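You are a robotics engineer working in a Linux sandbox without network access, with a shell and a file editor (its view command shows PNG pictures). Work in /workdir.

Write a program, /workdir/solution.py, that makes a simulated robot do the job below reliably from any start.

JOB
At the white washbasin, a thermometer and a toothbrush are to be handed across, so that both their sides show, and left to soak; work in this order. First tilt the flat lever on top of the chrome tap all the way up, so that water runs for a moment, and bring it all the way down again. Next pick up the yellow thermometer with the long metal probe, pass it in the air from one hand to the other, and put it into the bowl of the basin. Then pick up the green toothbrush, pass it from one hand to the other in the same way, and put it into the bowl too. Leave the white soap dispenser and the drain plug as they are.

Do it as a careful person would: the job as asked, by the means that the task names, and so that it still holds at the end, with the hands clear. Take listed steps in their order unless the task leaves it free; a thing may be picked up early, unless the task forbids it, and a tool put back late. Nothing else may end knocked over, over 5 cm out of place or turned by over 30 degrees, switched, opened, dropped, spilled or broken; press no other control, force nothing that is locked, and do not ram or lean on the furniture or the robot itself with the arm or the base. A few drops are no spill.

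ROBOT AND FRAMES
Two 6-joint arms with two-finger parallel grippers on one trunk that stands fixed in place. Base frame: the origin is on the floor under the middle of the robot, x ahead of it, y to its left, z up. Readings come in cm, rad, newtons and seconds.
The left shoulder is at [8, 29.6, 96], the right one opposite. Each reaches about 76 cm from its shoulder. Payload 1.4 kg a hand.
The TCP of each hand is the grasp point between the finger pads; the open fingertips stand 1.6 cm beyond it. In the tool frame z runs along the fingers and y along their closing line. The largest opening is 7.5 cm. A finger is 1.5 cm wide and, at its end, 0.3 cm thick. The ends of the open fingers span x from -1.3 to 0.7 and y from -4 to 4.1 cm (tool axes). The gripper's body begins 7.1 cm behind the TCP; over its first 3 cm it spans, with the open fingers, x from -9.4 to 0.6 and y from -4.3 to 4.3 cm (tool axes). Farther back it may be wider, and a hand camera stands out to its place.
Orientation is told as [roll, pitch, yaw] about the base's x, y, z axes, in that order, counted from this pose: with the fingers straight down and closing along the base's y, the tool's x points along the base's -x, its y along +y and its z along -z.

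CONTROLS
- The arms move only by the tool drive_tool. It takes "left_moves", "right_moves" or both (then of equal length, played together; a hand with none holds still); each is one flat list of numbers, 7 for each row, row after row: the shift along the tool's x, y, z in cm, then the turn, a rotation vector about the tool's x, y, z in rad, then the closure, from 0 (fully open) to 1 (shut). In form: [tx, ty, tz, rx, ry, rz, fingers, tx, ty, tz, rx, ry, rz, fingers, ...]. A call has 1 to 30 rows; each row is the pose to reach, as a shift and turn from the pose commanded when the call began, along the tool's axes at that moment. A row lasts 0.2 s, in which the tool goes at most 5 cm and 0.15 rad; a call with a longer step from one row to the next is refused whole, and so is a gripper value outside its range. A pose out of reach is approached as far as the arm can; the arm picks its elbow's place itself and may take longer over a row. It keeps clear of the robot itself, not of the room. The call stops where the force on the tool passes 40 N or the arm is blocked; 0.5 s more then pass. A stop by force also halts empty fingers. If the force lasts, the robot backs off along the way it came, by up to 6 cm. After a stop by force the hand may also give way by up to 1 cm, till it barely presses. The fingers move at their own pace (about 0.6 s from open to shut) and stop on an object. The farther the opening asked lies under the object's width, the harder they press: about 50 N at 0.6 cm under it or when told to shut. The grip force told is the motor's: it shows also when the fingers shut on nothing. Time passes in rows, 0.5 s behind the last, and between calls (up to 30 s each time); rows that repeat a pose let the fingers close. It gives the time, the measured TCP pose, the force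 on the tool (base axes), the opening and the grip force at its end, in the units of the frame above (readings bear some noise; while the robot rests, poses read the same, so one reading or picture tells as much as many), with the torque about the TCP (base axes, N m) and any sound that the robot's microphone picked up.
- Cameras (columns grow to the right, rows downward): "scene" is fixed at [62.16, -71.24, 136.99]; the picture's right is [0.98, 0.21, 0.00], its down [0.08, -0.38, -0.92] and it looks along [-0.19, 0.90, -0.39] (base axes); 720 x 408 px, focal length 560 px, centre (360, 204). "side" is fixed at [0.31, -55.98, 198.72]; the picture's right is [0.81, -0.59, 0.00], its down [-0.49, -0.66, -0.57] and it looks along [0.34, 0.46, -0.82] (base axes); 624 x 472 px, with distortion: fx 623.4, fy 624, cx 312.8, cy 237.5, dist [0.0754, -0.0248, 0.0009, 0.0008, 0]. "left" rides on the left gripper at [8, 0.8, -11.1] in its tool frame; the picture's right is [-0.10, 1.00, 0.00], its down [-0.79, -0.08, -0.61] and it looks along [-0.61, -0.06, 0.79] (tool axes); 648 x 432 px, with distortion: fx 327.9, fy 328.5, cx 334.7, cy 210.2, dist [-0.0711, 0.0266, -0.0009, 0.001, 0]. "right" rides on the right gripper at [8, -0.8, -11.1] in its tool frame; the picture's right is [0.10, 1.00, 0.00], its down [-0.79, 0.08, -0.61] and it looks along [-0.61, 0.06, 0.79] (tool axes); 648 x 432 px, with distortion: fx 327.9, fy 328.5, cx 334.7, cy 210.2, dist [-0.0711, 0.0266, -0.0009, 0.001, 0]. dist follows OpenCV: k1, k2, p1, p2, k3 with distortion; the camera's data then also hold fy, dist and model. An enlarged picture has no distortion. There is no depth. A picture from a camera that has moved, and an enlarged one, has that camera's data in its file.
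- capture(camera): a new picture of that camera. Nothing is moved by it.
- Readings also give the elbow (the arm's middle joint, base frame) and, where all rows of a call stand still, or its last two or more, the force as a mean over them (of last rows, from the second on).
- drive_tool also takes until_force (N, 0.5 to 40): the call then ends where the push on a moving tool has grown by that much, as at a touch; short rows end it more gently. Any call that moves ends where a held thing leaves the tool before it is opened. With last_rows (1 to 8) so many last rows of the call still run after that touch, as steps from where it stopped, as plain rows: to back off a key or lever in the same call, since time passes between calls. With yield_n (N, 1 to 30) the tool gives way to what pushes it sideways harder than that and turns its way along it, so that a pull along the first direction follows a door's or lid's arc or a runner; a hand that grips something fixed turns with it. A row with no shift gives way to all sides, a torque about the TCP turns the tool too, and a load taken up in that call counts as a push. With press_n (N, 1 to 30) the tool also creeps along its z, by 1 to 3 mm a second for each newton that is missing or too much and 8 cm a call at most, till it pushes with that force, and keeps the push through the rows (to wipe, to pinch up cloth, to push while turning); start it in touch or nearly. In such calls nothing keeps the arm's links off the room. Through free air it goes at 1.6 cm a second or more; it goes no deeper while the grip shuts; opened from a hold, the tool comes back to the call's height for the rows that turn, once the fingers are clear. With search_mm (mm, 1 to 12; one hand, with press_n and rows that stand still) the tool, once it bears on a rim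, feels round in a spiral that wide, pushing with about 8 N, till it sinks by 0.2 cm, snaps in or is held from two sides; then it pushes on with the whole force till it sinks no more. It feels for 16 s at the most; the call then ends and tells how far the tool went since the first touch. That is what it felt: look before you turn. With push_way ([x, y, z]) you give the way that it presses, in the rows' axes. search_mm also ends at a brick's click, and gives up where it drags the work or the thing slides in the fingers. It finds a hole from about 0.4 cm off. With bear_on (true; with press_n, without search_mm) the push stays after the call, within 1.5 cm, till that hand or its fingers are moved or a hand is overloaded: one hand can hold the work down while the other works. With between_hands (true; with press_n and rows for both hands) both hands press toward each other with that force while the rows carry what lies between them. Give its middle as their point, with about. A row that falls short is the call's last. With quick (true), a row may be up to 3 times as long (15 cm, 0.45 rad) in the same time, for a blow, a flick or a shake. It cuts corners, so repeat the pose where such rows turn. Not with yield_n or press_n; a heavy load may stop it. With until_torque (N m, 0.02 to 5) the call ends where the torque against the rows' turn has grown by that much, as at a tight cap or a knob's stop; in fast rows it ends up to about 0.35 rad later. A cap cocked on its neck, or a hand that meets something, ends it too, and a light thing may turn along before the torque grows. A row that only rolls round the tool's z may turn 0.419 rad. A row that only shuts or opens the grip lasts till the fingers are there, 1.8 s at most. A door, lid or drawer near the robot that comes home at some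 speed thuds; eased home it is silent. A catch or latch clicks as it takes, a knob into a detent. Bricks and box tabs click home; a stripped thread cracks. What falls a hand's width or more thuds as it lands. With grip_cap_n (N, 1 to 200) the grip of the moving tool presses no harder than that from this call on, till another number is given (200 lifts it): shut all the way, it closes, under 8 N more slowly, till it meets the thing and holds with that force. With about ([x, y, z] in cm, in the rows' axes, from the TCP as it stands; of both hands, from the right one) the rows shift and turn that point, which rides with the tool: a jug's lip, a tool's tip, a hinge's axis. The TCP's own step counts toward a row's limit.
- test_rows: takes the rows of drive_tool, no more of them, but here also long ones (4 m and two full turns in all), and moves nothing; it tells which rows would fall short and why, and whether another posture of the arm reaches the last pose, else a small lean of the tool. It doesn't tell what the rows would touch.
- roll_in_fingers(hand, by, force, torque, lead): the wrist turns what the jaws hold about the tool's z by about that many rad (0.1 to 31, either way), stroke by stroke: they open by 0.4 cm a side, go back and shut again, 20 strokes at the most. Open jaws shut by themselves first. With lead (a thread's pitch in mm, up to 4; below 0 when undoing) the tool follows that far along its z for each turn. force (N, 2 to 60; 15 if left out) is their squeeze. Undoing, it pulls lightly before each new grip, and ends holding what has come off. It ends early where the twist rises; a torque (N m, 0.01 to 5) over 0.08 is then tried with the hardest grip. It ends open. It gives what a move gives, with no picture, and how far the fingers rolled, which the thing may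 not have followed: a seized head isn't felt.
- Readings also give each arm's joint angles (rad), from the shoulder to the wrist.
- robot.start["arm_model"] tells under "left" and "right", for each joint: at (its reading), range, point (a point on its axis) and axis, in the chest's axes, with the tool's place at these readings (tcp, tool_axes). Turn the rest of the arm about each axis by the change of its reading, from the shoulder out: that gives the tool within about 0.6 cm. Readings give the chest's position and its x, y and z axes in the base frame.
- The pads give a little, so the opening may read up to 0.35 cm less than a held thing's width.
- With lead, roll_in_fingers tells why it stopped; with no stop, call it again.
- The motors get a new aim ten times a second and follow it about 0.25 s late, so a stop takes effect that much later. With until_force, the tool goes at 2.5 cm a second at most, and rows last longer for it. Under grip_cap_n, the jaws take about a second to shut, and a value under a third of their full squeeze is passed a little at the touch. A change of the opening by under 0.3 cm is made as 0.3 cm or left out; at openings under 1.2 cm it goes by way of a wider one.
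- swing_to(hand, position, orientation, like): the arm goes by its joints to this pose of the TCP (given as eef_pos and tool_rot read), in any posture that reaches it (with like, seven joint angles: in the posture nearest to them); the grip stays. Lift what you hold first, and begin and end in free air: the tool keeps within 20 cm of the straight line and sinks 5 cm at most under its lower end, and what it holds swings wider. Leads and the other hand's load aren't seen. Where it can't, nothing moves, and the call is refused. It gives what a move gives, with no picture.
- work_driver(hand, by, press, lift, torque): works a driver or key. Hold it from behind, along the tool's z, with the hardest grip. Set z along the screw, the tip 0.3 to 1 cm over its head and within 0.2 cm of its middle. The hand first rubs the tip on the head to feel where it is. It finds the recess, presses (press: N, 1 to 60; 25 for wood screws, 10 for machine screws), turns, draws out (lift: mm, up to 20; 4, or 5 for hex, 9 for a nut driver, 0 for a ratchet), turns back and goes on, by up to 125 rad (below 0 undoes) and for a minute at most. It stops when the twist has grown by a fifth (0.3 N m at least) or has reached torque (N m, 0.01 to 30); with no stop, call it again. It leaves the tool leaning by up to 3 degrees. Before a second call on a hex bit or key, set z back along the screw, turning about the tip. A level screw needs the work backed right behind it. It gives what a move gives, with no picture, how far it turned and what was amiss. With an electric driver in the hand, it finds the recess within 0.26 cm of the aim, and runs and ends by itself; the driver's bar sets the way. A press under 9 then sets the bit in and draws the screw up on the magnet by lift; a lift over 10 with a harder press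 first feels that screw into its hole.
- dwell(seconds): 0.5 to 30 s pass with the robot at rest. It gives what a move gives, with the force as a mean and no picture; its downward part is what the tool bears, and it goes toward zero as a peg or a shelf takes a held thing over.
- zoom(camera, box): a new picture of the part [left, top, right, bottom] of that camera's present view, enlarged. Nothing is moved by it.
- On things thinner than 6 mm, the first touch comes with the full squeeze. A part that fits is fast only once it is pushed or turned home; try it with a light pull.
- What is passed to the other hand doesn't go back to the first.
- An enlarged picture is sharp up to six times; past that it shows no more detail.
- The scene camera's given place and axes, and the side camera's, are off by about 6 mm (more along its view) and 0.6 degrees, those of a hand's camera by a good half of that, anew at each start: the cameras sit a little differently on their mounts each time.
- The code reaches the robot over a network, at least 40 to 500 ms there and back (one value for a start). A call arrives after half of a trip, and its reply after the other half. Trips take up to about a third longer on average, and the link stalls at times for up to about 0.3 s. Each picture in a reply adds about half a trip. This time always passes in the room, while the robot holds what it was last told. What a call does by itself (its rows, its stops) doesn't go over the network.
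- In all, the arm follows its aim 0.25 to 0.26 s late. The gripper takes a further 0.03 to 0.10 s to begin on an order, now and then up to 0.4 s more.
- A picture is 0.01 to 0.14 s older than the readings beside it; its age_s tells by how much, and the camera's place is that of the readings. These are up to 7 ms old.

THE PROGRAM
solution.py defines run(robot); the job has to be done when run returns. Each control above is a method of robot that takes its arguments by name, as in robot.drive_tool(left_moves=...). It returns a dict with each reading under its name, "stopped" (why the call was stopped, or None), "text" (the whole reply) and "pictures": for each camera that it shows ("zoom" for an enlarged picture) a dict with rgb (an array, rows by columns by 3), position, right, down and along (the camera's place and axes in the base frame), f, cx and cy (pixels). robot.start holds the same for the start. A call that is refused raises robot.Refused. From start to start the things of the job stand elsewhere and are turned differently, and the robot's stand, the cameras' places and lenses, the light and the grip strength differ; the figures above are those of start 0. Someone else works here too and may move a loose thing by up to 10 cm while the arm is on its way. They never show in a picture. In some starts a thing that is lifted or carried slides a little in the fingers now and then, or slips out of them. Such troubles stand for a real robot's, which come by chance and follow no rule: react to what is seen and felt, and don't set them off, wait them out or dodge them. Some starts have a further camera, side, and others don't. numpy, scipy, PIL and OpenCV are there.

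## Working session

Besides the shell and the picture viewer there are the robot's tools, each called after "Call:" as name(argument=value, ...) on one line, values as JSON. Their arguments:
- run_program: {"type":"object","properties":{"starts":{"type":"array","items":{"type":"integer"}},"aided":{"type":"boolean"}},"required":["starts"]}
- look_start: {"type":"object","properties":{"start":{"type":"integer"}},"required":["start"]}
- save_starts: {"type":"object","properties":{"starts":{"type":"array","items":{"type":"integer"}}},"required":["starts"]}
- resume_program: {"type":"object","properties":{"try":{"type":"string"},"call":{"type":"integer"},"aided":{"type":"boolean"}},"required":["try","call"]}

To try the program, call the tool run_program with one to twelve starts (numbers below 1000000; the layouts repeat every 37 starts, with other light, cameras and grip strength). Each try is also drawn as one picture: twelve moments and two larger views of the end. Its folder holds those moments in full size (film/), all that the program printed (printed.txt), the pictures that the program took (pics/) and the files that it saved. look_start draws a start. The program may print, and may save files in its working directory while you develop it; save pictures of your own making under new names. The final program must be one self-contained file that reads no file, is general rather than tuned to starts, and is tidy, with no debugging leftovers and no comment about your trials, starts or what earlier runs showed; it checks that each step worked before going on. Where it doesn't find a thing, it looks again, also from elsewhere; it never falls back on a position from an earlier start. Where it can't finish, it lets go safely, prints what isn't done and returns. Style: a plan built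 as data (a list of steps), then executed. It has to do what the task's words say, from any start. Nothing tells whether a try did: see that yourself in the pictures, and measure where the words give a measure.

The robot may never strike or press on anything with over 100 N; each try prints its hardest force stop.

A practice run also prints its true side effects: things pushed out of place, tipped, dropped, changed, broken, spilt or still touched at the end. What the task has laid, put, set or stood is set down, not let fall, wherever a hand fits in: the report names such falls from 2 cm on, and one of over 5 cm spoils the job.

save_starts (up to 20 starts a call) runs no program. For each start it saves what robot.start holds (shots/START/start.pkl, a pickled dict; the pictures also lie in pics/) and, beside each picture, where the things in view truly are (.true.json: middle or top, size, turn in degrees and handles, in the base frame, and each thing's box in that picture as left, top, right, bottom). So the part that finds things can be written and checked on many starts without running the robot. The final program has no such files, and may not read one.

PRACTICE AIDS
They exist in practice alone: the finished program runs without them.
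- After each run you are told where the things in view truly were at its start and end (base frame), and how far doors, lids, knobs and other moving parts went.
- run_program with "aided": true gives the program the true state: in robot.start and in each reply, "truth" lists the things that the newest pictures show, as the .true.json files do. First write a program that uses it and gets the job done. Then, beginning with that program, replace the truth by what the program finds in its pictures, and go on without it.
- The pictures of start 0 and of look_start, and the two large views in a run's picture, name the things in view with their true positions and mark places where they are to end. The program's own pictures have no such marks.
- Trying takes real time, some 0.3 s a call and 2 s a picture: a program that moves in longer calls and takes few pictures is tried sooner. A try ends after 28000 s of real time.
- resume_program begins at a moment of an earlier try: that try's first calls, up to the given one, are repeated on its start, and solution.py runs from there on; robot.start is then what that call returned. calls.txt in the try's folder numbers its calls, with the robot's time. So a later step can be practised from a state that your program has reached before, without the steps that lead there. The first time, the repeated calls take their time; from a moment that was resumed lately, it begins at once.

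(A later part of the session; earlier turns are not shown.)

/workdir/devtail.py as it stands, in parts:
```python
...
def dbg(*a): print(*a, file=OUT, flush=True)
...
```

Call:
run_program(starts=[184,186,188,190,192,194,196,198,200,202,204,206])

```text
start 184: the program ran to its end; ended at 257 s after 94 calls; force stops 0; side effects: none; picture: runs/018_start184/film.png
truly, at the start (base frame, cm): basin tap lever middle [65.4, 1.8, 100.6], turned to -0.0 degrees (shut 0.0, open 28.0); bath thermometer middle [56.9, 13.8, 86.3], turned 135.0 degrees; washbasin middle [55.2, -8.9, 79.8], turned 45.0 degrees; toothbrush middle [56.2, 8.6, 86.6], turned 136.0 degrees; toilet roll middle [38.9, 28.3, 67.7], turned 45.0 degrees; washstand upper drawer middle [46.8, -17.2, 67.9], slid to 0.0 (shut 0.0, open 26.0); pop-up plug middle [55.5, -11.0, 77.7], slid to 0.0 (shut 0.0, open 1.4); flush plate small button middle [31.8, 43.7, 103.8], slid to -0.0 (shut 0.0, open 0.3); bath thermometer button middle [62.6, 8.2, 87.3], slid to -0.0 (shut 0.0, open 0.3); flush plate large button middle [24.9, 50.5, 103.8], slid to -0.0 (shut 0.0, open 0.3); basin tap collar middle [66.6, 3.0, 98.9], turned to -0.0 degrees (shut -45.0, open 45.0)
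truly, at the end (base frame, cm): basin tap lever middle [65.4, 1.7, 100.6], turned to -0.0 degrees (shut 0.0, open 28.0); bath thermometer middle [48.7, -14.2, 76.8], turned 135.0 degrees; washbasin middle [55.2, -8.9, 79.8], turned 45.0 degrees; toothbrush middle [46.2, -3.9, 77.3], turned -166.0 degrees; flush plate small button middle [31.8, 43.7, 103.8], slid to -0.0 (shut 0.0, open 0.3); toilet roll middle [38.9, 28.3, 67.7], turned 45.0 degrees; flush plate large button middle [24.9, 50.5, 103.8], slid to -0.0 (shut 0.0, open 0.3); pop-up plug middle [55.5, -11.0, 77.6], slid to 0.0 (shut 0.0, open 1.4); basin tap collar middle [66.6, 3.0, 98.9], turned to 0.3 degrees (shut -45.0, open 45.0); washstand upper drawer middle [46.8, -17.2, 67.9], slid to 0.0 (shut 0.0, open 26.0); white hand soap dispenser pump middle [86.6, -14.0, 102.7], slid to -0.0 (shut 0.0, open 1.4)
truly, parts that move: basin tap lever turns from 0 (shut) to 28 (open) degrees: -0 at the start, -0 to 28 on the way, -0 at the end; washstand upper drawer slides from 0 (shut) to 260 (open) mm: 0 at the start, 0 to 0 on the way, 0 at the end; pop-up plug slides from 0 (shut) to 14 (open) mm: 0 at the start, 0 to 0 on the way, 0 at the end; flush plate small button slides from 0 (shut) to 3 (open) mm: -0 at the start, -0 to -0 on the way, -0 at the end; bath thermometer button slides from 0 (shut) to 3 (open) mm: -0 at the start, -0 to -0 on the way, -0 at the end; flush plate large button slides from 0 (shut) to 3 (open) mm: -0 at the start, -0 to -0 on the way, -0 at the end; basin tap collar turns from -45 (shut) to 45 (open) degrees: -0 at the start, -0 to 0.3 on the way, 0.3 at the end; white hand soap dispenser pump slides from 0 (shut) to 14 (open) mm: -0 at the start, -0 to -0 on the way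, -0 at the end

start 186: the program ran to its end; ended at 302 s after 101 calls; force stops 0; side effects: none; picture: runs/018_start186/film.png
truly, at the start (base frame, cm): basin tap lever middle [65.4, 1.8, 100.6], turned to -0.0 degrees (shut 0.0, open 28.0); bath thermometer middle [58.4, 13.8, 86.3], turned 129.0 degrees; washbasin middle [55.2, -8.9, 79.8], turned 45.0 degrees; toothbrush middle [53.2, 9.7, 86.6], turned 135.0 degrees; toilet roll middle [38.9, 28.3, 67.7], turned 45.0 degrees; washstand upper drawer middle [46.8, -17.2, 67.9], slid to 0.0 (shut 0.0, open 26.0); flush plate small button middle [31.8, 43.7, 103.8], slid to -0.0 (shut 0.0, open 0.3); pop-up plug middle [55.5, -11.0, 77.7], slid to 0.0 (shut 0.0, open 1.4); bath thermometer button middle [63.5, 7.6, 87.3], slid to -0.0 (shut 0.0, open 0.3); flush plate large button middle [24.9, 50.5, 103.8], slid to -0.0 (shut 0.0, open 0.3); basin tap collar middle [66.6, 3.0, 98.9], turned to -0.0 degrees (shut -45.0, open 45.0)
truly, at the end (base frame, cm): basin tap lever middle [65.4, 1.8, 100.6], turned to 0.0 degrees (shut 0.0, open 28.0); bath thermometer middle [49.9, -15.8, 76.8], turned 150.0 degrees; washbasin middle [55.2, -8.9, 79.8], turned 45.0 degrees; toothbrush middle [45.5, -4.5, 77.5], turned -134.0 degrees; flush plate small button middle [31.8, 43.7, 103.8], slid to -0.0 (shut 0.0, open 0.3); toilet roll middle [38.9, 28.3, 67.7], turned 45.0 degrees; flush plate large button middle [24.9, 50.5, 103.8], slid to -0.0 (shut 0.0, open 0.3); pop-up plug middle [55.5, -11.0, 77.6], slid to 0.01 (shut 0.0, open 1.4); bath thermometer button middle [56.8, -19.9, 76.2], slid to -0.0 (shut 0.0, open 0.3); basin tap collar middle [66.6, 3.0, 98.9], turned to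 -0.1 degrees (shut -45.0, open 45.0); washstand upper drawer middle [46.8, -17.2, 67.9], slid to 0.0 (shut 0.0, open 26.0); white hand soap dispenser pump middle [86.3, -13.7, 102.7], slid to -0.0 (shut 0.0, open 1.4)
truly, parts that move: basin tap lever turns from 0 (shut) to 28 (open) degrees: -0 at the start, -0 to 28 on the way, 0 at the end; washstand upper drawer slides from 0 (shut) to 260 (open) mm: 0 at the start, 0 to 0 on the way, 0 at the end; flush plate small button slides from 0 (shut) to 3 (open) mm: -0 at the start, -0 to -0 on the way, -0 at the end; pop-up plug slides from 0 (shut) to 14 (open) mm: 0 at the start, 0 to 0.1 on the way, 0.1 at the end; bath thermometer button slides from 0 (shut) to 3 (open) mm: -0 at the start, -0 to -0 on the way, -0 at the end; flush plate large button slides from 0 (shut) to 3 (open) mm: -0 at the start, -0 to -0 on the way, -0 at the end; basin tap collar turns from -45 (shut) to 45 (open) degrees: -0 at the start, -0.1 to -0 on the way, -0.1 at the end; white hand soap dispenser pump slides from 0 (shut) to 14 (open) mm: -0 at the start, -0 to -0 on the way, -0 at the end

start 188: the program ran to its end; ended at 311 s after 105 calls; force stops 0; side effects: none; picture: runs/018_start188/film.png
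truly, at the start (base frame, cm): basin tap lever middle [65.4, 1.8, 100.6], turned to -0.0 degrees (shut 0.0, open 28.0); bath thermometer middle [59.5, 12.7, 86.3], turned 135.0 degrees; washbasin middle [55.2, -8.9, 79.8], turned 45.0 degrees; toothbrush middle [55.8, 8.5, 86.6], turned 141.0 degrees; toilet roll middle [38.9, 28.3, 67.7], turned 45.0 degrees; washstand upper drawer middle [46.8, -17.2, 67.9], slid to 0.0 (shut 0.0, open 26.0); flush plate small button middle [31.8, 43.7, 103.8], slid to -0.0 (shut 0.0, open 0.3); pop-up plug middle [55.5, -11.0, 77.7], slid to 0.0 (shut 0.0, open 1.4); bath thermometer button middle [65.2, 7.1, 87.3], slid to -0.0 (shut 0.0, open 0.3); flush plate large button middle [24.9, 50.5, 103.8], slid to -0.0 (shut 0.0, open 0.3); basin tap collar middle [66.6, 3.0, 98.9], turned to -0.0 degrees (shut -45.0, open 45.0)
truly, at the end (base frame, cm): basin tap lever middle [65.4, 1.8, 100.6], turned to 0.0 degrees (shut 0.0, open 28.0); bath thermometer middle [49.3, -14.6, 76.8], turned -59.0 degrees; washbasin middle [55.2, -8.9, 79.8], turned 45.0 degrees; toothbrush middle [45.0, -13.0, 76.9], turned -47.0 degrees; flush plate small button middle [31.8, 43.7, 103.8], slid to -0.0 (shut 0.0, open 0.3); toilet roll middle [38.9, 28.3, 67.7], turned 45.0 degrees; flush plate large button middle [24.9, 50.5, 103.8], slid to -0.0 (shut 0.0, open 0.3); pop-up plug middle [55.5, -11.0, 77.6], slid to 0.0 (shut 0.0, open 1.4); bath thermometer button middle [45.1, -7.7, 76.1], slid to -0.0 (shut 0.0, open 0.3); basin tap collar middle [66.6, 3.0, 98.9], turned to 0.2 degrees (shut -45.0, open 45.0); washstand upper drawer middle [46.8, -17.2, 67.9], slid to 0.0 (shut 0.0, open 26.0); white hand soap dispenser pump middle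 [87.2, -14.8, 102.7], slid to -0.0 (shut 0.0, open 1.4)
truly, parts that move: basin tap lever turns from 0 (shut) to 28 (open) degrees: -0 at the start, -0 to 28 on the way, 0 at the end; washstand upper drawer slides from 0 (shut) to 260 (open) mm: 0 at the start, 0 to 0 on the way, 0 at the end; flush plate small button slides from 0 (shut) to 3 (open) mm: -0 at the start, -0 to -0 on the way, -0 at the end; pop-up plug slides from 0 (shut) to 14 (open) mm: 0 at the start, 0 to 0 on the way, 0 at the end; bath thermometer button slides from 0 (shut) to 3 (open) mm: -0 at the start, -0 to -0 on the way, -0 at the end; flush plate large button slides from 0 (shut) to 3 (open) mm: -0 at the start, -0 to -0 on the way, -0 at the end; basin tap collar turns from -45 (shut) to 45 (open) degrees: -0 at the start, -0 to 0.2 on the way, 0.2 at the end; white hand soap dispenser pump slides from 0 (shut) to 14 (open) mm: -0 at the start, -0 to -0 on the way, -0 at the end

start 190: the program ran to its end; ended at 269 s after 104 calls; force stops 0; side effects: none; picture: runs/018_start190/film.png
truly, at the start (base frame, cm): basin tap lever middle [65.4, 1.8, 100.6], turned to -0.0 degrees (shut 0.0, open 28.0); bath thermometer middle [60.1, 11.2, 86.3], turned -37.0 degrees; washbasin middle [55.2, -8.9, 79.8], turned 45.0 degrees; toothbrush middle [53.9, 9.0, 86.6], turned 135.0 degrees; bath thermometer button middle [53.7, 16.1, 87.3], slid to -0.0 (shut 0.0, open 0.3); toilet roll middle [38.9, 28.3, 67.7], turned 45.0 degrees; washstand upper drawer middle [46.8, -17.2, 67.9], slid to 0.0 (shut 0.0, open 26.0); flush plate small button middle [31.8, 43.7, 103.8], slid to -0.0 (shut 0.0, open 0.3); pop-up plug middle [55.5, -11.0, 77.7], slid to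 0.0 (shut 0.0, open 1.4); flush plate large button middle [24.9, 50.5, 103.8], slid to -0.0 (shut 0.0, open 0.3); basin tap collar middle [66.6, 3.0, 98.9], turned to -0.0 degrees (shut -45.0, open 45.0)
truly, at the end (base frame, cm): basin tap lever middle [65.4, 1.8, 100.6], turned to 0.0 degrees (shut 0.0, open 28.0); bath thermometer middle [48.6, -12.3, 76.7], turned -45.0 degrees; washbasin middle [55.2, -8.9, 79.8], turned 45.0 degrees; toothbrush middle [48.0, -15.8, 76.8], turned 136.0 degrees; flush plate small button middle [31.8, 43.7, 103.8], slid to -0.0 (shut 0.0, open 0.3); flush plate large button middle [24.9, 50.5, 103.8], slid to -0.0 (shut 0.0, open 0.3); pop-up plug middle [55.5, -11.0, 77.6], slid to 0.0 (shut 0.0, open 1.4); basin tap collar middle [66.6, 3.0, 98.9], turned to 0.1 degrees (shut -45.0, open 45.0); washstand upper drawer middle [46.8, -17.2, 67.9], slid to 0.0 (shut 0.0, open 26.0); white hand soap dispenser pump middle [87.1, -14.8, 102.7], slid to -0.0 (shut 0.0, open 1.4)
truly, parts that move: basin tap lever turns from 0 (shut) to 28 (open) degrees: -0 at the start, -0 to 28 on the way, 0 at the end; bath thermometer button slides from 0 (shut) to 3 (open) mm: -0 at the start, -0 to -0 on the way, -0 at the end; washstand upper drawer slides from 0 (shut) to 260 (open) mm: 0 at the start, 0 to 0 on the way, 0 at the end; flush plate small button slides from 0 (shut) to 3 (open) mm: -0 at the start, -0 to -0 on the way, -0 at the end; pop-up plug slides from 0 (shut) to 14 (open) mm: 0 at the start, 0 to 0 on the way, 0 at the end; flush plate large button slides from 0 (shut) to 3 (open) mm: -0 at the start, -0 to -0 on the way, -0 at the end; basin tap collar turns from -45 (shut) to 45 (open) degrees: -0 at the start,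 -0 to 0.3 on the way, 0.1 at the end; white hand soap dispenser pump slides from 0 (shut) to 14 (open) mm: -0 at the start, -0 to -0 on the way, -0 at the end

start 192: the program ran to its end; ended at 254 s after 91 calls; force stops 0; side effects: none; picture: runs/018_start192/film.png
truly, at the start (base frame, cm): basin tap lever middle [65.4, 1.8, 100.6], turned to -0.0 degrees (shut 0.0, open 28.0); bath thermometer middle [53.6, 14.4, 86.4], turned -46.0 degrees; washbasin middle [55.2, -8.9, 79.8], turned 45.0 degrees; toothbrush middle [52.6, 10.3, 86.6], turned 135.0 degrees; bath thermometer button middle [48.1, 20.2, 87.3], slid to -0.0 (shut 0.0, open 0.3); toilet roll middle [38.9, 28.3, 67.7], turned 45.0 degrees; washstand upper drawer middle [46.8, -17.2, 67.9], slid to 0.0 (shut 0.0, open 26.0); pop-up plug middle [55.5, -11.0, 77.7], slid to 0.0 (shut 0.0, open 1.4); flush plate small button middle [31.8, 43.7, 103.8], slid to -0.0 (shut 0.0, open 0.3); flush plate large button middle [24.9, 50.5, 103.8], slid to -0.0 (shut 0.0, open 0.3); basin tap collar middle [66.6, 3.0, 98.9], turned to -0.0 degrees (shut -45.0, open 45.0)
truly, at the end (base frame, cm): basin tap lever middle [65.4, 1.8, 100.6], turned to -0.0 degrees (shut 0.0, open 28.0); bath thermometer middle [50.5, -16.1, 76.8], turned -30.0 degrees; washbasin middle [55.2, -8.9, 79.8], turned 45.0 degrees; toothbrush middle [46.8, -3.3, 77.5], turned -149.0 degrees; flush plate small button middle [31.8, 43.7, 103.8], slid to -0.0 (shut 0.0, open 0.3); toilet roll middle [38.9, 28.3, 67.7], turned 45.0 degrees; bath thermometer button middle [43.5, -12.1, 76.4], slid to -0.0 (shut 0.0, open 0.3); flush plate large button middle [24.9, 50.5, 103.8], slid to -0.0 (shut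 0.0, open 0.3); pop-up plug middle [55.5, -11.0, 77.6], slid to 0.0 (shut 0.0, open 1.4); basin tap collar middle [66.6, 3.0, 98.9], turned to 0.2 degrees (shut -45.0, open 45.0); washstand upper drawer middle [46.8, -17.2, 67.9], slid to 0.0 (shut 0.0, open 26.0); white hand soap dispenser pump middle [85.7, -13.1, 102.7], slid to -0.0 (shut 0.0, open 1.4); hand soap dispenser middle [84.9, -12.6, 92.9], turned 45.0 degrees
truly, parts that move: basin tap lever turns from 0 (shut) to 28 (open) degrees: -0 at the start, -0 to 28 on the way, -0 at the end; bath thermometer button slides from 0 (shut) to 3 (open) mm: -0 at the start, -0 to -0 on the way, -0 at the end; washstand upper drawer slides from 0 (shut) to 260 (open) mm: 0 at the start, 0 to 0 on the way, 0 at the end; pop-up plug slides from 0 (shut) to 14 (open) mm: 0 at the start, 0 to 0 on the way, 0 at the end; flush plate small button slides from 0 (shut) to 3 (open) mm: -0 at the start, -0 to -0 on the way, -0 at the end; flush plate large button slides from 0 (shut) to 3 (open) mm: -0 at the start, -0 to -0 on the way, -0 at the end; basin tap collar turns from -45 (shut) to 45 (open) degrees: -0 at the start, -0 to 0.2 on the way, 0.2 at the end; white hand soap dispenser pump slides from 0 (shut) to 14 (open) mm: -0 at the start, -0 to -0 on the way, -0 at the end

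start 194: the program ran to its end; ended at 255 s after 89 calls; force stops 0; side effects: none; picture: runs/018_start194/film.png
truly, at the start (base frame, cm): basin tap lever middle [65.4, 1.8, 100.6], turned to -0.0 degrees (shut 0.0, open 28.0); bath thermometer middle [57.4, 16.1, 86.3], turned -43.0 degrees; washbasin middle [55.2, -8.9, 79.8], turned 45.0 degrees; toothbrush middle [52.6, 10.4, 86.6], turned 135.0 degrees; bath thermometer button middle [51.6, 21.6, 87.2], slid to -0.0 (shut 0.0, open 0.3); toilet roll middle [38.9, 28.3, 67.7], turned 45.0 degrees; washstand upper drawer middle [46.8, -17.2, 67.9], slid to 0.0 (shut 0.0, open 26.0); flush plate small button middle [31.8, 43.7, 103.8], slid to -0.0 (shut 0.0, open 0.3); pop-up plug middle [55.5, -11.0, 77.7], slid to 0.0 (shut 0.0, open 1.4); flush plate large button middle [24.9, 50.5, 103.8], slid to -0.0 (shut 0.0, open 0.3); basin tap collar middle [66.6, 3.0, 98.9], turned to -0.0 degrees (shut -45.0, open 45.0)
truly, at the end (base frame, cm): basin tap lever middle [65.4, 1.8, 100.6], turned to -0.0 degrees (shut 0.0, open 28.0); bath thermometer middle [48.6, -12.2, 76.7], turned -45.0 degrees; washbasin middle [55.2, -8.9, 79.8], turned 45.0 degrees; toothbrush middle [48.1, -15.5, 76.7], turned 130.0 degrees; flush plate small button middle [31.8, 43.7, 103.8], slid to -0.0 (shut 0.0, open 0.3); toilet roll middle [38.9, 28.3, 67.7], turned 45.0 degrees; flush plate large button middle [24.9, 50.5, 103.8], slid to -0.0 (shut 0.0, open 0.3); pop-up plug middle [55.5, -11.0, 77.6], slid to 0.0 (shut 0.0, open 1.4); bath thermometer button middle [43.0, -6.5, 76.3], slid to -0.0 (shut 0.0, open 0.3); basin tap collar middle [66.6, 3.0, 98.9], turned to 0.1 degrees (shut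 -45.0, open 45.0); washstand upper drawer middle [46.8, -17.2, 67.9], slid to 0.0 (shut 0.0, open 26.0); white hand soap dispenser pump middle [85.7, -13.0, 102.7], slid to -0.0 (shut 0.0, open 1.4); hand soap dispenser middle [84.8, -12.5, 92.9], turned 45.0 degrees
truly, parts that move: basin tap lever turns from 0 (shut) to 28 (open) degrees: -0 at the start, -0 to 28 on the way, -0 at the end; bath thermometer button slides from 0 (shut) to 3 (open) mm: -0 at the start, -0 to -0 on the way, -0 at the end; washstand upper drawer slides from 0 (shut) to 260 (open) mm: 0 at the start, 0 to 0 on the way, 0 at the end; flush plate small button slides from 0 (shut) to 3 (open) mm: -0 at the start, -0 to -0 on the way, -0 at the end; pop-up plug slides from 0 (shut) to 14 (open) mm: 0 at the start, 0 to 0 on the way, 0 at the end; flush plate large button slides from 0 (shut) to 3 (open) mm: -0 at the start, -0 to -0 on the way, -0 at the end; basin tap collar turns from -45 (shut) to 45 (open) degrees: -0 at the start, -0 to 0.1 on the way, 0.1 at the end; white hand soap dispenser pump slides from 0 (shut) to 14 (open) mm: -0 at the start, -0 to -0 on the way, -0 at the end

start 196: the program ran to its end; ended at 241 s after 90 calls; force stops 0; side effects: none; picture: runs/018_start196/film.png
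truly, at the start (base frame, cm): basin tap lever middle [68.9, -1.8, 100.6], turned to -0.0 degrees (shut 0.0, open 28.0); bath thermometer middle [56.3, 16.0, 86.3], turned -46.0 degrees; washbasin middle [58.8, -12.4, 79.8], turned 45.0 degrees; toothbrush middle [56.3, 6.6, 86.6], turned 135.0 degrees; bath thermometer button middle [50.8, 21.8, 87.2], slid to -0.0 (shut 0.0, open 0.3); toilet roll middle [42.4, 24.7, 67.7], turned 45.0 degrees; washstand upper drawer middle [50.3, -20.8, 67.9], slid to 0.0 (shut 0.0, open 26.0); pop-up plug middle [59.0, -14.5, 77.7], slid to 0.0 (shut 0.0, open 1.4); flush plate large button middle [28.5, 47.0, 103.8], slid to -0.0 (shut 0.0, open 0.3); basin tap collar middle [70.1, -0.6, 98.9], turned to -0.0 degrees (shut -45.0, open 45.0)
truly, at the end (base frame, cm): basin tap lever middle [68.9, -1.8, 100.6], turned to 0.0 degrees (shut 0.0, open 28.0); bath thermometer middle [55.3, -20.9, 76.8], turned -43.0 degrees; washbasin middle [58.8, -12.4, 79.8], turned 45.0 degrees; toothbrush middle [50.9, -19.7, 76.9], turned 135.0 degrees; flush plate small button middle [35.3, 40.1, 103.8], slid to -0.0 (shut 0.0, open 0.3); flush plate large button middle [28.5, 47.0, 103.8], slid to -0.0 (shut 0.0, open 0.3); pop-up plug middle [59.0, -14.5, 77.6], slid to 0.0 (shut 0.0, open 1.4); basin tap collar middle [70.1, -0.6, 98.9], turned to 0.3 degrees (shut -45.0, open 45.0); washstand upper drawer middle [50.3, -20.8, 67.9], slid to 0.0 (shut 0.0, open 26.0); white hand soap dispenser pump middle [89.4, -16.8, 102.7], slid to -0.0 (shut 0.0, open 1.4); hand soap dispenser middle [88.6, -16.3, 92.9], turned 45.0 degrees
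truly, parts that move: basin tap lever turns from 0 (shut) to 28 (open) degrees: -0 at the start, -0 to 28 on the way, 0 at the end; bath thermometer button slides from 0 (shut) to 3 (open) mm: -0 at the start, -0 to -0 on the way, -0 at the end; washstand upper drawer slides from 0 (shut) to 260 (open) mm: 0 at the start, 0 to 0 on the way, 0 at the end; pop-up plug slides from 0 (shut) to 14 (open) mm: 0 at the start, 0 to 0 on the way, 0 at the end; flush plate large button slides from 0 (shut) to 3 (open) mm: -0 at the start, -0 to -0 on the way, -0 at the end; basin tap collar turns from -45 (shut) to 45 (open) degrees: -0 at the start, -0 to 0.3 on the way, 0.3 at the end; flush plate small button slides from 0 (shut) to 3 (open) mm: -0 at the start, -0 to -0 on the way, -0 at the end; white hand soap dispenser pump slides from 0 (shut) to 14 (open) mm: -0 at the start, -0 to -0 on the way, -0 at the end

start 198: the program ran to its end; ended at 279 s after 99 calls; force stops 0; side effects: none; picture: runs/018_start198/film.png
truly, at the start (base frame, cm): basin tap lever middle [65.4, 1.8, 100.6], turned to -0.0 degrees (shut 0.0, open 28.0); bath thermometer middle [56.0, 14.6, 86.3], turned 135.0 degrees; washbasin middle [55.2, -8.9, 79.8], turned 45.0 degrees; toothbrush middle [52.6, 10.3, 86.6], turned 135.0 degrees; toilet roll middle [38.9, 28.3, 67.7], turned 45.0 degrees; washstand upper drawer middle [46.8, -17.2, 67.9], slid to 0.0 (shut 0.0, open 26.0); bath thermometer button middle [61.7, 9.0, 87.3], slid to -0.0 (shut 0.0, open 0.3); flush plate small button middle [31.8, 43.7, 103.8], slid to -0.0 (shut 0.0, open 0.3); pop-up plug middle [55.5, -11.0, 77.7], slid to 0.0 (shut 0.0, open 1.4); flush plate large button middle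 [24.9, 50.5, 103.8], slid to -0.0 (shut 0.0, open 0.3); basin tap collar middle [66.6, 3.0, 98.9], turned to -0.0 degrees (shut -45.0, open 45.0)
truly, at the end (base frame, cm): basin tap lever middle [65.4, 1.8, 100.6], turned to 0.0 degrees (shut 0.0, open 28.0); bath thermometer middle [48.7, -15.4, 76.8], turned 135.0 degrees; washbasin middle [55.2, -8.9, 79.8], turned 45.0 degrees; toothbrush middle [47.7, -4.4, 77.0], turned -73.0 degrees; flush plate small button middle [31.8, 43.7, 103.8], slid to -0.0 (shut 0.0, open 0.3); toilet roll middle [38.9, 28.3, 67.7], turned 45.0 degrees; bath thermometer button middle [54.4, -21.2, 76.3], slid to -0.0 (shut 0.0, open 0.3); flush plate large button middle [24.9, 50.5, 103.8], slid to -0.0 (shut 0.0, open 0.3); pop-up plug middle [55.5, -11.0, 77.6], slid to 0.0 (shut 0.0, open 1.4); basin tap collar middle [66.6, 3.0, 98.9], turned to 0.1 degrees (shut -45.0, open 45.0); washstand upper drawer middle [46.8, -17.2, 67.9], slid to 0.0 (shut 0.0, open 26.0); white hand soap dispenser pump middle [85.7, -13.1, 102.7], slid to -0.0 (shut 0.0, open 1.4); hand soap dispenser middle [84.9, -12.6, 92.9], turned 45.0 degrees
truly, parts that move: basin tap lever turns from 0 (shut) to 28 (open) degrees: -0 at the start, -0 to 28 on the way, 0 at the end; washstand upper drawer slides from 0 (shut) to 260 (open) mm: 0 at the start, 0 to 0 on the way, 0 at the end; bath thermometer button slides from 0 (shut) to 3 (open) mm: -0 at the start, -0 to -0 on the way, -0 at the end; flush plate small button slides from 0 (shut) to 3 (open) mm: -0 at the start, -0 to -0 on the way, -0 at the end; pop-up plug slides from 0 (shut) to 14 (open) mm: 0 at the start, 0 to 0 on the way, 0 at the end; flush plate large button slides from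 0 (shut) to 3 (open) mm: -0 at the start, -0 to -0 on the way, -0 at the end; basin tap collar turns from -45 (shut) to 45 (open) degrees: -0 at the start, -0 to 0.1 on the way, 0.1 at the end; white hand soap dispenser pump slides from 0 (shut) to 14 (open) mm: -0 at the start, -0 to -0 on the way, -0 at the end

start 200: the program ran to its end; ended at 248 s after 94 calls; force stops 0; side effects: none; picture: runs/018_start200/film.png
truly, at the start (base frame, cm): basin tap lever middle [65.4, 1.8, 100.6], turned to -0.0 degrees (shut 0.0, open 28.0); bath thermometer middle [56.8, 16.2, 86.3], turned -35.0 degrees; washbasin middle [55.2, -8.9, 79.8], turned 45.0 degrees; toothbrush middle [51.2, 14.1, 86.6], turned 135.0 degrees; bath thermometer button middle [50.3, 20.9, 87.3], slid to -0.0 (shut 0.0, open 0.3); toilet roll middle [38.9, 28.3, 67.7], turned 45.0 degrees; washstand upper drawer middle [46.8, -17.2, 67.9], slid to 0.0 (shut 0.0, open 26.0); flush plate small button middle [31.8, 43.7, 103.8], slid to -0.0 (shut 0.0, open 0.3); pop-up plug middle [55.5, -11.0, 77.7], slid to 0.0 (shut 0.0, open 1.4); flush plate large button middle [24.9, 50.5, 103.8], slid to -0.0 (shut 0.0, open 0.3); basin tap collar middle [66.6, 3.0, 98.9], turned to -0.0 degrees (shut -45.0, open 45.0)
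truly, at the end (base frame, cm): basin tap lever middle [65.4, 1.8, 100.6], turned to 0.0 degrees (shut 0.0, open 28.0); bath thermometer middle [48.7, -12.0, 76.7], turned -45.0 degrees; washbasin middle [55.2, -8.9, 79.8], turned 45.0 degrees; toothbrush middle [48.9, -14.9, 76.8], turned 137.0 degrees; flush plate small button middle [31.8, 43.7, 103.8], slid to -0.0 (shut 0.0, open 0.3); toilet roll middle [38.9, 28.3, 67.7], turned 45.0 degrees; flush plate large button middle [24.9, 50.5, 103.8], slid to -0.0 (shut 0.0, open 0.3); pop-up plug middle [55.5, -11.0, 77.6], slid to 0.0 (shut 0.0, open 1.4); basin tap collar middle [66.6, 3.0, 98.9], turned to 0.1 degrees (shut -45.0, open 45.0); washstand upper drawer middle [46.8, -17.2, 67.9], slid to 0.0 (shut 0.0, open 26.0); white hand soap dispenser pump middle [84.4, -11.6, 102.7], slid to -0.0 (shut 0.0, open 1.4); hand soap dispenser middle [83.6, -11.2, 92.9], turned 45.0 degrees
truly, parts that move: basin tap lever turns from 0 (shut) to 28 (open) degrees: -0 at the start, -0 to 28 on the way, 0 at the end; bath thermometer button slides from 0 (shut) to 3 (open) mm: -0 at the start, -0 to -0 on the way, -0 at the end; washstand upper drawer slides from 0 (shut) to 260 (open) mm: 0 at the start, 0 to 0 on the way, 0 at the end; flush plate small button slides from 0 (shut) to 3 (open) mm: -0 at the start, -0 to -0 on the way, -0 at the end; pop-up plug slides from 0 (shut) to 14 (open) mm: 0 at the start, 0 to 0 on the way, 0 at the end; flush plate large button slides from 0 (shut) to 3 (open) mm: -0 at the start, -0 to -0 on the way, -0 at the end; basin tap collar turns from -45 (shut) to 45 (open) degrees: -0 at the start, -0 to 0.1 on the way, 0.1 at the end; white hand soap dispenser pump slides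 from 0 (shut) to 14 (open) mm: -0 at the start, -0 to -0 on the way, -0 at the end

start 202: the program ran to its end; ended at 260 s after 94 calls; force stops 0; side effects: none; picture: runs/018_start202/film.png
truly, at the start (base frame, cm): basin tap lever middle [65.4, 1.8, 100.6], turned to -0.0 degrees (shut 0.0, open 28.0); bath thermometer middle [56.9, 14.5, 86.3], turned -61.0 degrees; washbasin middle [55.2, -8.9, 79.8], turned 45.0 degrees; toothbrush middle [51.5, 11.4, 86.6], turned 135.0 degrees; toilet roll middle [38.9, 28.3, 67.7], turned 45.0 degrees; washstand upper drawer middle [46.8, -17.2, 67.9], slid to 0.0 (shut 0.0, open 26.0); flush plate small button middle [31.8, 43.7, 103.8], slid to -0.0 (shut 0.0, open 0.3); pop-up plug middle [55.5, -11.0, 77.7], slid to 0.0 (shut 0.0, open 1.4); flush plate large button middle [24.9, 50.5, 103.8], slid to -0.0 (shut 0.0, open 0.3); basin tap collar middle [66.6, 3.0, 98.9], turned to -0.0 degrees (shut -45.0, open 45.0)
truly, at the end (base frame, cm): basin tap lever middle [65.4, 1.7, 100.6], turned to 0.0 degrees (shut 0.0, open 28.0); bath thermometer middle [50.4, -16.9, 76.8], turned -45.0 degrees; washbasin middle [55.2, -8.9, 79.8], turned 45.0 degrees; toothbrush middle [46.4, -4.2, 77.4], turned -150.0 degrees; flush plate small button middle [31.8, 43.7, 103.8], slid to -0.0 (shut 0.0, open 0.3); toilet roll middle [38.9, 28.3, 67.7], turned 45.0 degrees; flush plate large button middle [24.9, 50.5, 103.8], slid to -0.0 (shut 0.0, open 0.3); pop-up plug middle [55.5, -11.0, 77.6], slid to 0.0 (shut 0.0, open 1.4); basin tap collar middle [66.6, 3.0, 98.9], turned to 0.3 degrees (shut -45.0, open 45.0); washstand upper drawer middle [46.8, -17.2, 67.9], slid to 0.0 (shut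 0.0, open 26.0); white hand soap dispenser pump middle [84.6, -11.8, 102.7], slid to -0.0 (shut 0.0, open 1.4); hand soap dispenser middle [83.8, -11.4, 92.9], turned 45.0 degrees
truly, parts that move: basin tap lever turns from 0 (shut) to 28 (open) degrees: -0 at the start, -0 to 28 on the way, 0 at the end; washstand upper drawer slides from 0 (shut) to 260 (open) mm: 0 at the start, 0 to 0 on the way, 0 at the end; flush plate small button slides from 0 (shut) to 3 (open) mm: -0 at the start, -0 to -0 on the way, -0 at the end; pop-up plug slides from 0 (shut) to 14 (open) mm: 0 at the start, 0 to 0 on the way, 0 at the end; flush plate large button slides from 0 (shut) to 3 (open) mm: -0 at the start, -0 to -0 on the way, -0 at the end; basin tap collar turns from -45 (shut) to 45 (open) degrees: -0 at the start, -0 to 0.3 on the way, 0.3 at the end; white hand soap dispenser pump slides from 0 (shut) to 14 (open) mm: -0 at the start, -0 to -0 on the way, -0 at the end; bath thermometer button slides from 0 (shut) to 3 (open) mm: -0 at the start, -0 to -0 on the way, -0 at the end

start 204: the program ran to its end; ended at 257 s after 91 calls; force stops 0; side effects: none; picture: runs/018_start204/film.png
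truly, at the start (base frame, cm): basin tap lever middle [68.9, -1.8, 100.6], turned to -0.0 degrees (shut 0.0, open 28.0); bath thermometer middle [63.9, 9.7, 86.3], turned -46.0 degrees; washbasin middle [58.8, -12.4, 79.8], turned 45.0 degrees; toothbrush middle [58.6, 7.2, 86.6], turned 136.0 degrees; bath thermometer button middle [58.3, 15.4, 87.2], slid to -0.0 (shut 0.0, open 0.3); toilet roll middle [42.4, 24.7, 67.7], turned 45.0 degrees; flush plate small button middle [35.3, 40.1, 103.8], slid to -0.0 (shut 0.0, open 0.3); washstand upper drawer middle [50.3, -20.8, 67.9], slid to 0.0 (shut 0.0, open 26.0); pop-up plug middle [59.0, -14.5, 77.7], slid to 0.0 (shut 0.0, open 1.4); flush plate large button middle [28.5, 47.0, 103.8], slid to -0.0 (shut 0.0, open 0.3); basin tap collar middle [70.1, -0.6, 98.9], turned to -0.0 degrees (shut -45.0, open 45.0)
truly, at the end (base frame, cm): basin tap lever middle [69.0, -1.8, 100.6], turned to 0.0 degrees (shut 0.0, open 28.0); bath thermometer middle [52.7, -18.3, 76.8], turned -31.0 degrees; washbasin middle [58.8, -12.4, 79.8], turned 45.0 degrees; toothbrush middle [53.7, -22.5, 77.1], turned 142.0 degrees; flush plate small button middle [35.3, 40.1, 103.8], slid to -0.0 (shut 0.0, open 0.3); toilet roll middle [42.4, 24.7, 67.7], turned 45.0 degrees; bath thermometer button middle [45.7, -14.3, 76.4], slid to -0.0 (shut 0.0, open 0.3); flush plate large button middle [28.5, 47.0, 103.8], slid to -0.0 (shut 0.0, open 0.3); pop-up plug middle [59.0, -14.5, 77.6], slid to 0.01 (shut 0.0, open 1.4); basin tap collar middle [70.1, -0.6, 98.9], turned to 1.0 degrees (shut -45.0, open 45.0); washstand upper drawer middle [50.3, -20.8, 67.9], slid to 0.0 (shut 0.0, open 26.0); white hand soap dispenser pump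 middle [88.1, -15.3, 102.7], slid to -0.0 (shut 0.0, open 1.4); hand soap dispenser middle [87.3, -14.9, 92.9], turned 45.0 degrees
truly, parts that move: basin tap lever turns from 0 (shut) to 28 (open) degrees: -0 at the start, -0 to 28 on the way, 0 at the end; bath thermometer button slides from 0 (shut) to 3 (open) mm: -0 at the start, -0 to -0 on the way, -0 at the end; flush plate small button slides from 0 (shut) to 3 (open) mm: -0 at the start, -0 to -0 on the way, -0 at the end; washstand upper drawer slides from 0 (shut) to 260 (open) mm: 0 at the start, 0 to 0 on the way, 0 at the end; pop-up plug slides from 0 (shut) to 14 (open) mm: 0 at the start, 0 to 0.1 on the way, 0.1 at the end; flush plate large button slides from 0 (shut) to 3 (open) mm: -0 at the start, -0 to -0 on the way, -0 at the end; basin tap collar turns from -45 (shut) to 45 (open) degrees: -0 at the start, -0 to 1.1 on the way, 1 at the end; white hand soap dispenser pump slides from 0 (shut) to 14 (open) mm: -0 at the start, -0 to -0 on the way, -0 at the end

start 206: the program ran to its end; ended at 241 s after 88 calls; force stops 0; side effects: none; picture: runs/018_start206/film.png
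truly, at the start (base frame, cm): basin tap lever middle [68.9, -1.8, 100.6], turned to -0.0 degrees (shut 0.0, open 28.0); bath thermometer middle [60.9, 9.8, 86.3], turned 135.0 degrees; washbasin middle [58.8, -12.4, 79.8], turned 45.0 degrees; toothbrush middle [57.5, 5.4, 86.6], turned 135.0 degrees; toilet roll middle [42.4, 24.7, 67.7], turned 45.0 degrees; flush plate small button middle [35.3, 40.1, 103.8], slid to -0.0 (shut 0.0, open 0.3); washstand upper drawer middle [50.3, -20.8, 67.9], slid to 0.0 (shut 0.0, open 26.0); pop-up plug middle [59.0, -14.5, 77.7], slid to 0.0 (shut 0.0, open 1.4); flush plate large button middle [28.5, 47.0, 103.8], slid to -0.0 (shut 0.0, open 0.3); bath thermometer button middle [66.6, 4.1, 87.3], slid to -0.0 (shut 0.0, open 0.3); basin tap collar middle [70.1, -0.6, 98.9], turned to -0.0 degrees (shut -45.0, open 45.0)
truly, at the end (base frame, cm): basin tap lever middle [68.9, -1.8, 100.6], turned to 0.0 degrees (shut 0.0, open 28.0); bath thermometer middle [52.3, -18.5, 76.8], turned 135.0 degrees; washbasin middle [58.8, -12.4, 79.8], turned 45.0 degrees; toothbrush middle [47.9, -7.1, 77.7], turned -133.0 degrees; flush plate small button middle [35.3, 40.1, 103.8], slid to -0.0 (shut 0.0, open 0.3); toilet roll middle [42.4, 24.7, 67.7], turned 45.0 degrees; bath thermometer button middle [58.0, -24.2, 76.3], slid to -0.0 (shut 0.0, open 0.3); flush plate large button middle [28.5, 47.0, 103.8], slid to -0.0 (shut 0.0, open 0.3); pop-up plug middle [59.0, -14.5, 77.6], slid to 0.0 (shut 0.0, open 1.4); basin tap collar middle [70.1, -0.6, 98.9], turned to 0.3 degrees (shut -45.0, open 45.0); washstand upper drawer middle [50.3, -20.8, 67.9], slid to 0.0 (shut 0.0, open 26.0); white hand soap dispenser pump middle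 [90.7, -18.4, 102.7], slid to -0.0 (shut 0.0, open 1.4)
truly, parts that move: basin tap lever turns from 0 (shut) to 28 (open) degrees: -0 at the start, -0 to 28 on the way, 0 at the end; flush plate small button slides from 0 (shut) to 3 (open) mm: -0 at the start, -0 to -0 on the way, -0 at the end; washstand upper drawer slides from 0 (shut) to 260 (open) mm: 0 at the start, 0 to 0 on the way, 0 at the end; pop-up plug slides from 0 (shut) to 14 (open) mm: 0 at the start, 0 to 0 on the way, 0 at the end; flush plate large button slides from 0 (shut) to 3 (open) mm: -0 at the start, -0 to -0 on the way, -0 at the end; bath thermometer button slides from 0 (shut) to 3 (open) mm: -0 at the start, -0 to 0.2 on the way, -0 at the end; basin tap collar turns from -45 (shut) to 45 (open) degrees: -0 at the start, -0 to 0.3 on the way, 0.3 at the end; white hand soap dispenser pump slides from 0 (shut) to 14 (open) mm: -0 at the start, -0 to -0 on the way, -0 at the end
```

```bash
cd /workdir && cat > ev.sh <<'E'
#!/bin/sh
for d in runs/$1_*; do r=$(grep -E "!|FAIL|RAISE|False|None" $d/dbg.txt | cut -c1-150); [ -n "$r$(cat $d/printed.txt)" ] && echo "== $d" && echo "$r" && head -3 $d/printed.txt; done; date
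E
chmod +x ev.sh; ./ev.sh 018; for s in 186 188; do grep -E "STEP|plan_" runs/018_start$s/dbg.txt | cut -c1-70 | tr '\n' ';'; echo; done
```

```text
== runs/018_start188
  close_in left False
  close_in left False
  close_in left False
== runs/018_start190
   ! 29 stopped in row 7 (left hand): the held thing left the tool; the commanded pose is now the measured one ['stopped in row 7 (left hand): the hel
  RAISED Setback('the thermometer slipped out of the fingers') 
== runs/018_start204
    fit hand None
    fit hand None
    fit hand None
    fit hand None
    fit hand None
    fit hand None
    fit hand None
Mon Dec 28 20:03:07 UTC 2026
STEP find_basin call 0 t 0;STEP fork_lever call 3 t 5.4;STEP swing_lever up call 8 t 20.2;STEP let_run 1.0 call 10 t 32.2;STEP swing_lever down call 11 t 34.2;STEP leave_lever call 13 t 46.7;STEP look_over call 14 t 49.0;STEP pick_up thermometer call 21 t 67.7;  plan_pick 1.6s ('[-1.2  0.3  1.3] x[ 0.75 -0.01 -0.66] z[-0.64 -0.24;STEP pass_across thermometer call 32 t 93.3;  plan_pass 0.4s [-18.    7.1  92.2] x[-0.99 -0.02  0.16] z[-0.   -0.9;STEP lay_in_bowl thermometer call 44 t 130.2;  plan_lay 5.8s [-23.7  -6.9  76.6] x[-0.26  0.97  0.  ] z[0. 0. 1.];STEP pick_up toothbrush call 54 t 165.1;  plan_pick 1.2s ('[3.4 0.  1.1] x[ 0.84  0.   -0.54] z[-0.54  0.   -0;STEP pass_across toothbrush call 67 t 197.2;  plan_pass 0.4s [-21.    9.8  93.1] x[-0.93  0.33  0.17] z[-0.35 -0.9;STEP lay_in_bowl toothbrush call 81 t 235.1;  plan_lay 4.7s [-16.3   9.3  77.3] x[-0.97  0.26  0.  ] z[0. 0. 1.];  plan_lay 5.1s [-17.7  10.   77.3] x[-1.    0.    0.06] z[ 0.06 -0.  ;STEP stand_back call 99 t 292.6;
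STEP find_basin call 0 t 0;STEP fork_lever call 3 t 5.4;STEP swing_lever up call 9 t 21.6;STEP let_run 1.0 call 11 t 33.5;STEP swing_lever down call 12 t 35.4;STEP leave_lever call 14 t 47.9;STEP look_over call 15 t 50.2;STEP pick_up thermometer call 22 t 68.9;  plan_pick 1.5s ('[2.4 0.3 1.5] x[ 0.85  0.   -0.53] z[-0.51 -0.29 -0;  plan_pick 1.7s ('[-1.2  0.3  1. ] x[ 0.76 -0.04 -0.65] z[-0.63 -0.28;  plan_pick 1.8s ('[-1.2  0.2  1.1] x[ 0.74 -0.16 -0.65] z[-0.67 -0.18;STEP pass_across thermometer call 41 t 112.5;  plan_pass 0.4s [-18.2   7.1  92.2] x[-0.99  0.01  0.15] z[-0.03 -0.9;STEP lay_in_bowl thermometer call 53 t 149.1;  plan_lay 5.9s [-23.7   4.9  76.5] x[-0.26 -0.97  0.  ] z[0. 0. 1.];STEP pick_up toothbrush call 65 t 192.2;  plan_pick 1.6s ('[3.4 0.1 1.2] x[ 0.84 -0.06 -0.54] z[-0.54 -0.09 -0;  plan_pick 1.3s ('[3.4 0.  1.2] x[ 0.84 -0.   -0.54] z[-0.54  0.   -0;STEP pass_across toothbrush call 80 t 229.2;  plan_pass 0.4s [-21.6   9.6  93.2] x[-0.97  0.15  0.17] z[-0.17 -0.9;STEP lay_in_bowl toothbrush call 92 t 264.1;  plan_lay 4.4s [-27.3   6.7  77.3] x[-0.26 -0.96  0.06] z[0.02 0.06 1;STEP stand_back call 103 t 302.6;
```

```bash
cd /workdir && sed -n '/STEP pick_up thermometer/,/STEP pass_across thermometer/p' runs/018_start188/dbg.txt | cut -c1-150;  sed -n '/STEP pick_up toothbrush/,/STEP pass_across toothbrush/p' runs/018_start188/dbg.txt | cut -c1-150; echo =====; grep -B8 -A14 -m1 "fit hand None" runs/018_start204/dbg.txt | cut -c1-150; echo ====; sed -n '/STEP lay_in_bowl toothbrush/,$p' runs/018_start186/dbg.txt | cut -c1-150; cat pv.py
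```

```text
STEP pick_up thermometer call 22 t 68.9
  plan_pick 1.5s ('[2.4 0.3 1.5] x[ 0.85  0.   -0.53] z[-0.51 -0.29 -0.81]', np.float64(4.2))
  look 24 left 023 33 at [ 0.12 11.84 92.79] step [ 0.12 -0.15 -0.15] [0.4 0.4 0.2]
    spot thermometer [ 1.7  6.2 86.6] 87 v4.2 
    spot toothbrush [-3.5  8.4 86.3] 96 v3.8 
  look 28 left 023 28 at [ 0.93 10.87 89.64] step [0.18 0.03 0.06] [-0.1  0.3  0.1]
    spot thermometer [ 1.   6.7 86.6] 76 v4.4 
    spot toothbrush [-3.6  8.6 86.2] 95 v5.1 
  close_in left False
  plan_pick 1.7s ('[-1.2  0.3  1. ] x[ 0.76 -0.04 -0.65] z[-0.63 -0.28 -0.72]', np.float64(4.2))
  look 30 left 023 33 at [-0.19  9.78 91.64] step [-0.07 -0.06  0.02] [ 0.2 -0.2 -0.2]
    spot thermometer [ 1.6  6.3 86.6] 88 v5.0 
    spot toothbrush [-3.7  8.3 86.3] 96 v5.6 
  close_in left False
  plan_pick 1.8s ('[-1.2  0.2  1.1] x[ 0.74 -0.16 -0.65] z[-0.67 -0.18 -0.72]', np.float64(3.8))
  look 32 left 023 31 at [ 0.62  9.72 91.42] step [ 0.06  0.15 -0.03] [0.1 0.  0.1]
    spot thermometer [ 1.5  6.2 86.6] 87 v5.6 
    spot toothbrush [-3.8  8.3 86.3] 96 v5.8 
  look 36 left 023 16 at [ 1.11  7.21 89.9 ] step [-0.11  0.13  0.02] [ 0.1 -0.2 -0.2]
    spot thermometer [ 1.9  7.  86.3] 91 v6.6 
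    spot toothbrush [-3.6  8.3 86.3] 96 v5.8 
  close_in left True
  grip 39 left 1.9 -> 2.62 52.2 at [ 1.42  5.46 87.75] moved [-0.12  0.07  0.07] F [ 0.5 -0.4  4. ]
  take_up left True
  look 41 left 023 32 at [-0.58  7.74 90.4 ] step [0.2  0.02 0.1 ] [-0.1  0.2  0.2]
    fit hand 0.93 [-0.25  0.02  0.2 ] [10.  0.  0.] 
STEP pass_across thermometer call 41 t 112.5
STEP pick_up toothbrush call 65 t 192.2
  grip 67 right 7.5 -> 7.51 0.1 at [-33.02  -0.04 105.96] moved [-0.02  0.02  0.07] F [ 2.  -2.1  1.9]
  plan_pick 1.6s ('[3.4 0.1 1.2] x[ 0.84 -0.06 -0.54] z[-0.54 -0.09 -0.83]', np.float64(3.2))
  look 69 left 023 34 at [-1.47 18.32 92.56] step [ 0.23  0.15 -0.2 ] [-0.4 -0.5 -0.1]
    spot thermometer [-23.3   4.7  76.9] -105 v9.1 
    spot toothbrush [-3.5  8.2 86.3] 95 v1.3 
  close_in left False
  plan_pick 1.3s ('[3.4 0.  1.2] x[ 0.84 -0.   -0.54] z[-0.54  0.   -0.84]', np.float64(3.2))
  look 71 left 023 39 at [-4.08 14.87 92.23] step [0.   0.02 0.02] [ 0.1  0.2 -0. ]
    spot thermometer [-23.4   4.7  76.9] -105 v9.7 
    spot toothbrush [-3.4  8.4 86.3] 95 v3.0 
  look 75 left 023 35 at [-3.71 13.14 90.12] step [-0.02  0.07 -0.02] [ 0.   0.2 -0. ]
    spot thermometer [-23.3   4.7  76.9] -104 v10.3 
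    spot toothbrush [-3.4  8.4 86.3] 95 v4.5 
  close_in left True
  grip 78 left 0 -> 1.09 51.5 at [-4.37 11.65 87.29] moved [-0.71 -0.11 -0.04] F [-2.2  4.7  2.6]
  take_up left True
  look 80 left 023 33 at [-6.44 13.79 90.28] step [0.12 0.05 0.07] [ 0.2  0.4 -0.2]
    fit hand 0.88 [ 0.31 -0.05  0.12] [ 4. -1.  1.] 
STEP pass_across toothbrush call 80 t 229.2
=====
  close_in left True
  grip 64 left 0 -> 1.06 49.9 at [-3.09 14.02 87.1 ] moved [-0.34  0.08 -0.1 ] F [1.  0.3 3.6]
  take_up left True
  look 66 left 023 37 at [-4.11 14.25 89.96] step [ 0.05  0.03 -0.01] [0.1 0.1 0. ]
    fit hand 0.90 [ 0.45 -0.06 -0.03] [ 2. -2.  1.] 
STEP pass_across toothbrush call 66 t 184.8
  plan_pass 0.5s [-21.1   9.8  93.2] x[-0.93  0.33  0.16] z[-0.35 -0.93 -0.11]
  look 68 left 0467 37 at [-20.65   9.67  92.96] step [-0.41 -0.19  0.02] [-0.2 -0.3  0.1]
    fit hand None
    fit hand None
    fit hand None
    fit hand None
    fit hand None
    fit hand None
    fit hand None
  look 70 right 0267 38 at [-25.4    4.32  92.77] step [-0.03  0.39  0.17] [-0.4  0.2 -0.2]
    fit offer 1.00 [-0.07  0.06 -0.54] [-0.  2. -1.] 
  look 72 right  0 at [-22.57   4.45  92.45] step [0. 0. 0.] [0. 0. 0.]
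    fit offer 0.94 [ 0.33  0.03 -0.84] [-0.  3. -1.] 
  look 74 right  0 at [-19.55   5.29  92.03] step [ 0.   -0.   -0.01] [ 0. -0.  0.]
    fit offer 0.80 [ 0.46  0.03 -0.93] [-0.  3. -1.] 
  grip 75 right 0 -> 1.04 50.0 at [-19.5    5.24  92.08] moved [ 0.05 -0.05  0.04] F [-2.   2.1  0.6]
  grip 76 left 3.5 -> 3.56 0.1 at [-20.72   9.69  92.97] moved [ 0.   -0.01  0.05] F [ 1.  -0.7 -1.9]
====
STEP lay_in_bowl toothbrush call 81 t 235.1
  grip 83 left 7.5 -> 7.49 0.0 at [-8.98 35.09 96.27] moved [-0.02  0.18  0.02] F [-1.   1.4 -2.7]
  look 84 right 01467 56 at [-19.67   4.87  92.08] step [-0.   -0.44 -0.09] [0.  0.1 0. ]
    fit hand 0.96 [-0.23  0.02  0.27] [-6.  3. -0.] 
  plan_lay 4.7s [-16.3   9.3  77.3] x[-0.97  0.26  0.  ] z[0. 0. 1.]
  look 87 right 0235 22 at [-14.43   9.48  81.6 ] step [0.21 0.58 0.47] [ 0.6 -0.4 -0.4]
    fit hand 1.00 [-0.46 -0.04  0.1 ] [ 3. -4.  0.] 
  look 92 right 025 32 at [-15.14   8.95  82.94] step [-0.04 -0.08  0.07] [0.1 0.  0.2]
    fit hand 1.00 [-0.11 -0.01  0.1 ] [-2. -0.  0.] 
  plan_lay 5.1s [-17.7  10.   77.3] x[-1.    0.    0.06] z[ 0.06 -0.    1.  ]
  look 94 right 012 23 at [-16.56  10.36  82.27] step [ 0.01  0.19 -0.18] [0.1 0.5 0.2]
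    fit hand 1.00 [0.04 0.01 0.01] [ 2. -0. -0.] 
  grip 97 right 2.6 -> 2.6 0.1 at [-16.36   9.85  78.03] moved [ 0.04 -0.01 -0.63] F [0.9 0.4 1.9]
  look 99 right 012 32 at [-18.48  10.35  84.29] step [-0.14  0.24  0.02] [-0.   0.1 -0.1]
    spot toothbrush [-17.2   9.8  77.7] -179 v9.5 
STEP stand_back call 99 t 292.6
  grip 101 right 7.5 -> 7.49 0.0 at [-33.18   0.2  105.76] moved [-0.06  0.01  0.01] F [ 0.8 -0.7  0.3]
END 101 301.5
"""pv.py RUN call... : pictures with the fitted things drawn in -> v/a.png"""
from dev import *
import sys
run=sys.argv[1]; want=[int(a) for a in sys.argv[2:]]; ims=[]; L=[]; th=the_things()
def draw(im,v,t,f,col):
    a,b,c=t.half
    for z in (-c,c): poly(im,v.pixels(carry(f,[[-a,-b,z],[a,-b,z],[a,b,z],[-a,b,z]])),col,True)
    poly(im,v.pixels(carry(f,[[a,0,0],[a+t.tail[0],0,0]])),col)
for v in devviews(run):
    if v.d['call'] not in want: continue
    im=show(v)
    for n,t in th.items():
        for o in t.outlines(v):
            for p in o[::4]: dot(im,p,(0,0,255),.4)
    if v.d.get('fit'):
        n,g,f=v.d['fit']; draw(im,v,th[n],g if f is None else f,(255,0,255) if f is None else (255,128,0))
    else:
        for n,(p,h) in v.d['things'].items():
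            if p is not None: draw(im,v,th[n],p,(255,255,0))
    ims.append(im); L.append(f"{v.d['call']} {v.d['hand']}")
montage(ims,3 if len(ims)>4 else 2,'v/a.png',.85 if len(ims)>4 else 1,L)
```

```bash
cd /workdir && python3 pv.py runs/018_start188 24 28 30 36 && cp v/a.png v/b.png && python3 pv.py runs/018_start204 66 68 70 74
```

```text
(no output)
```

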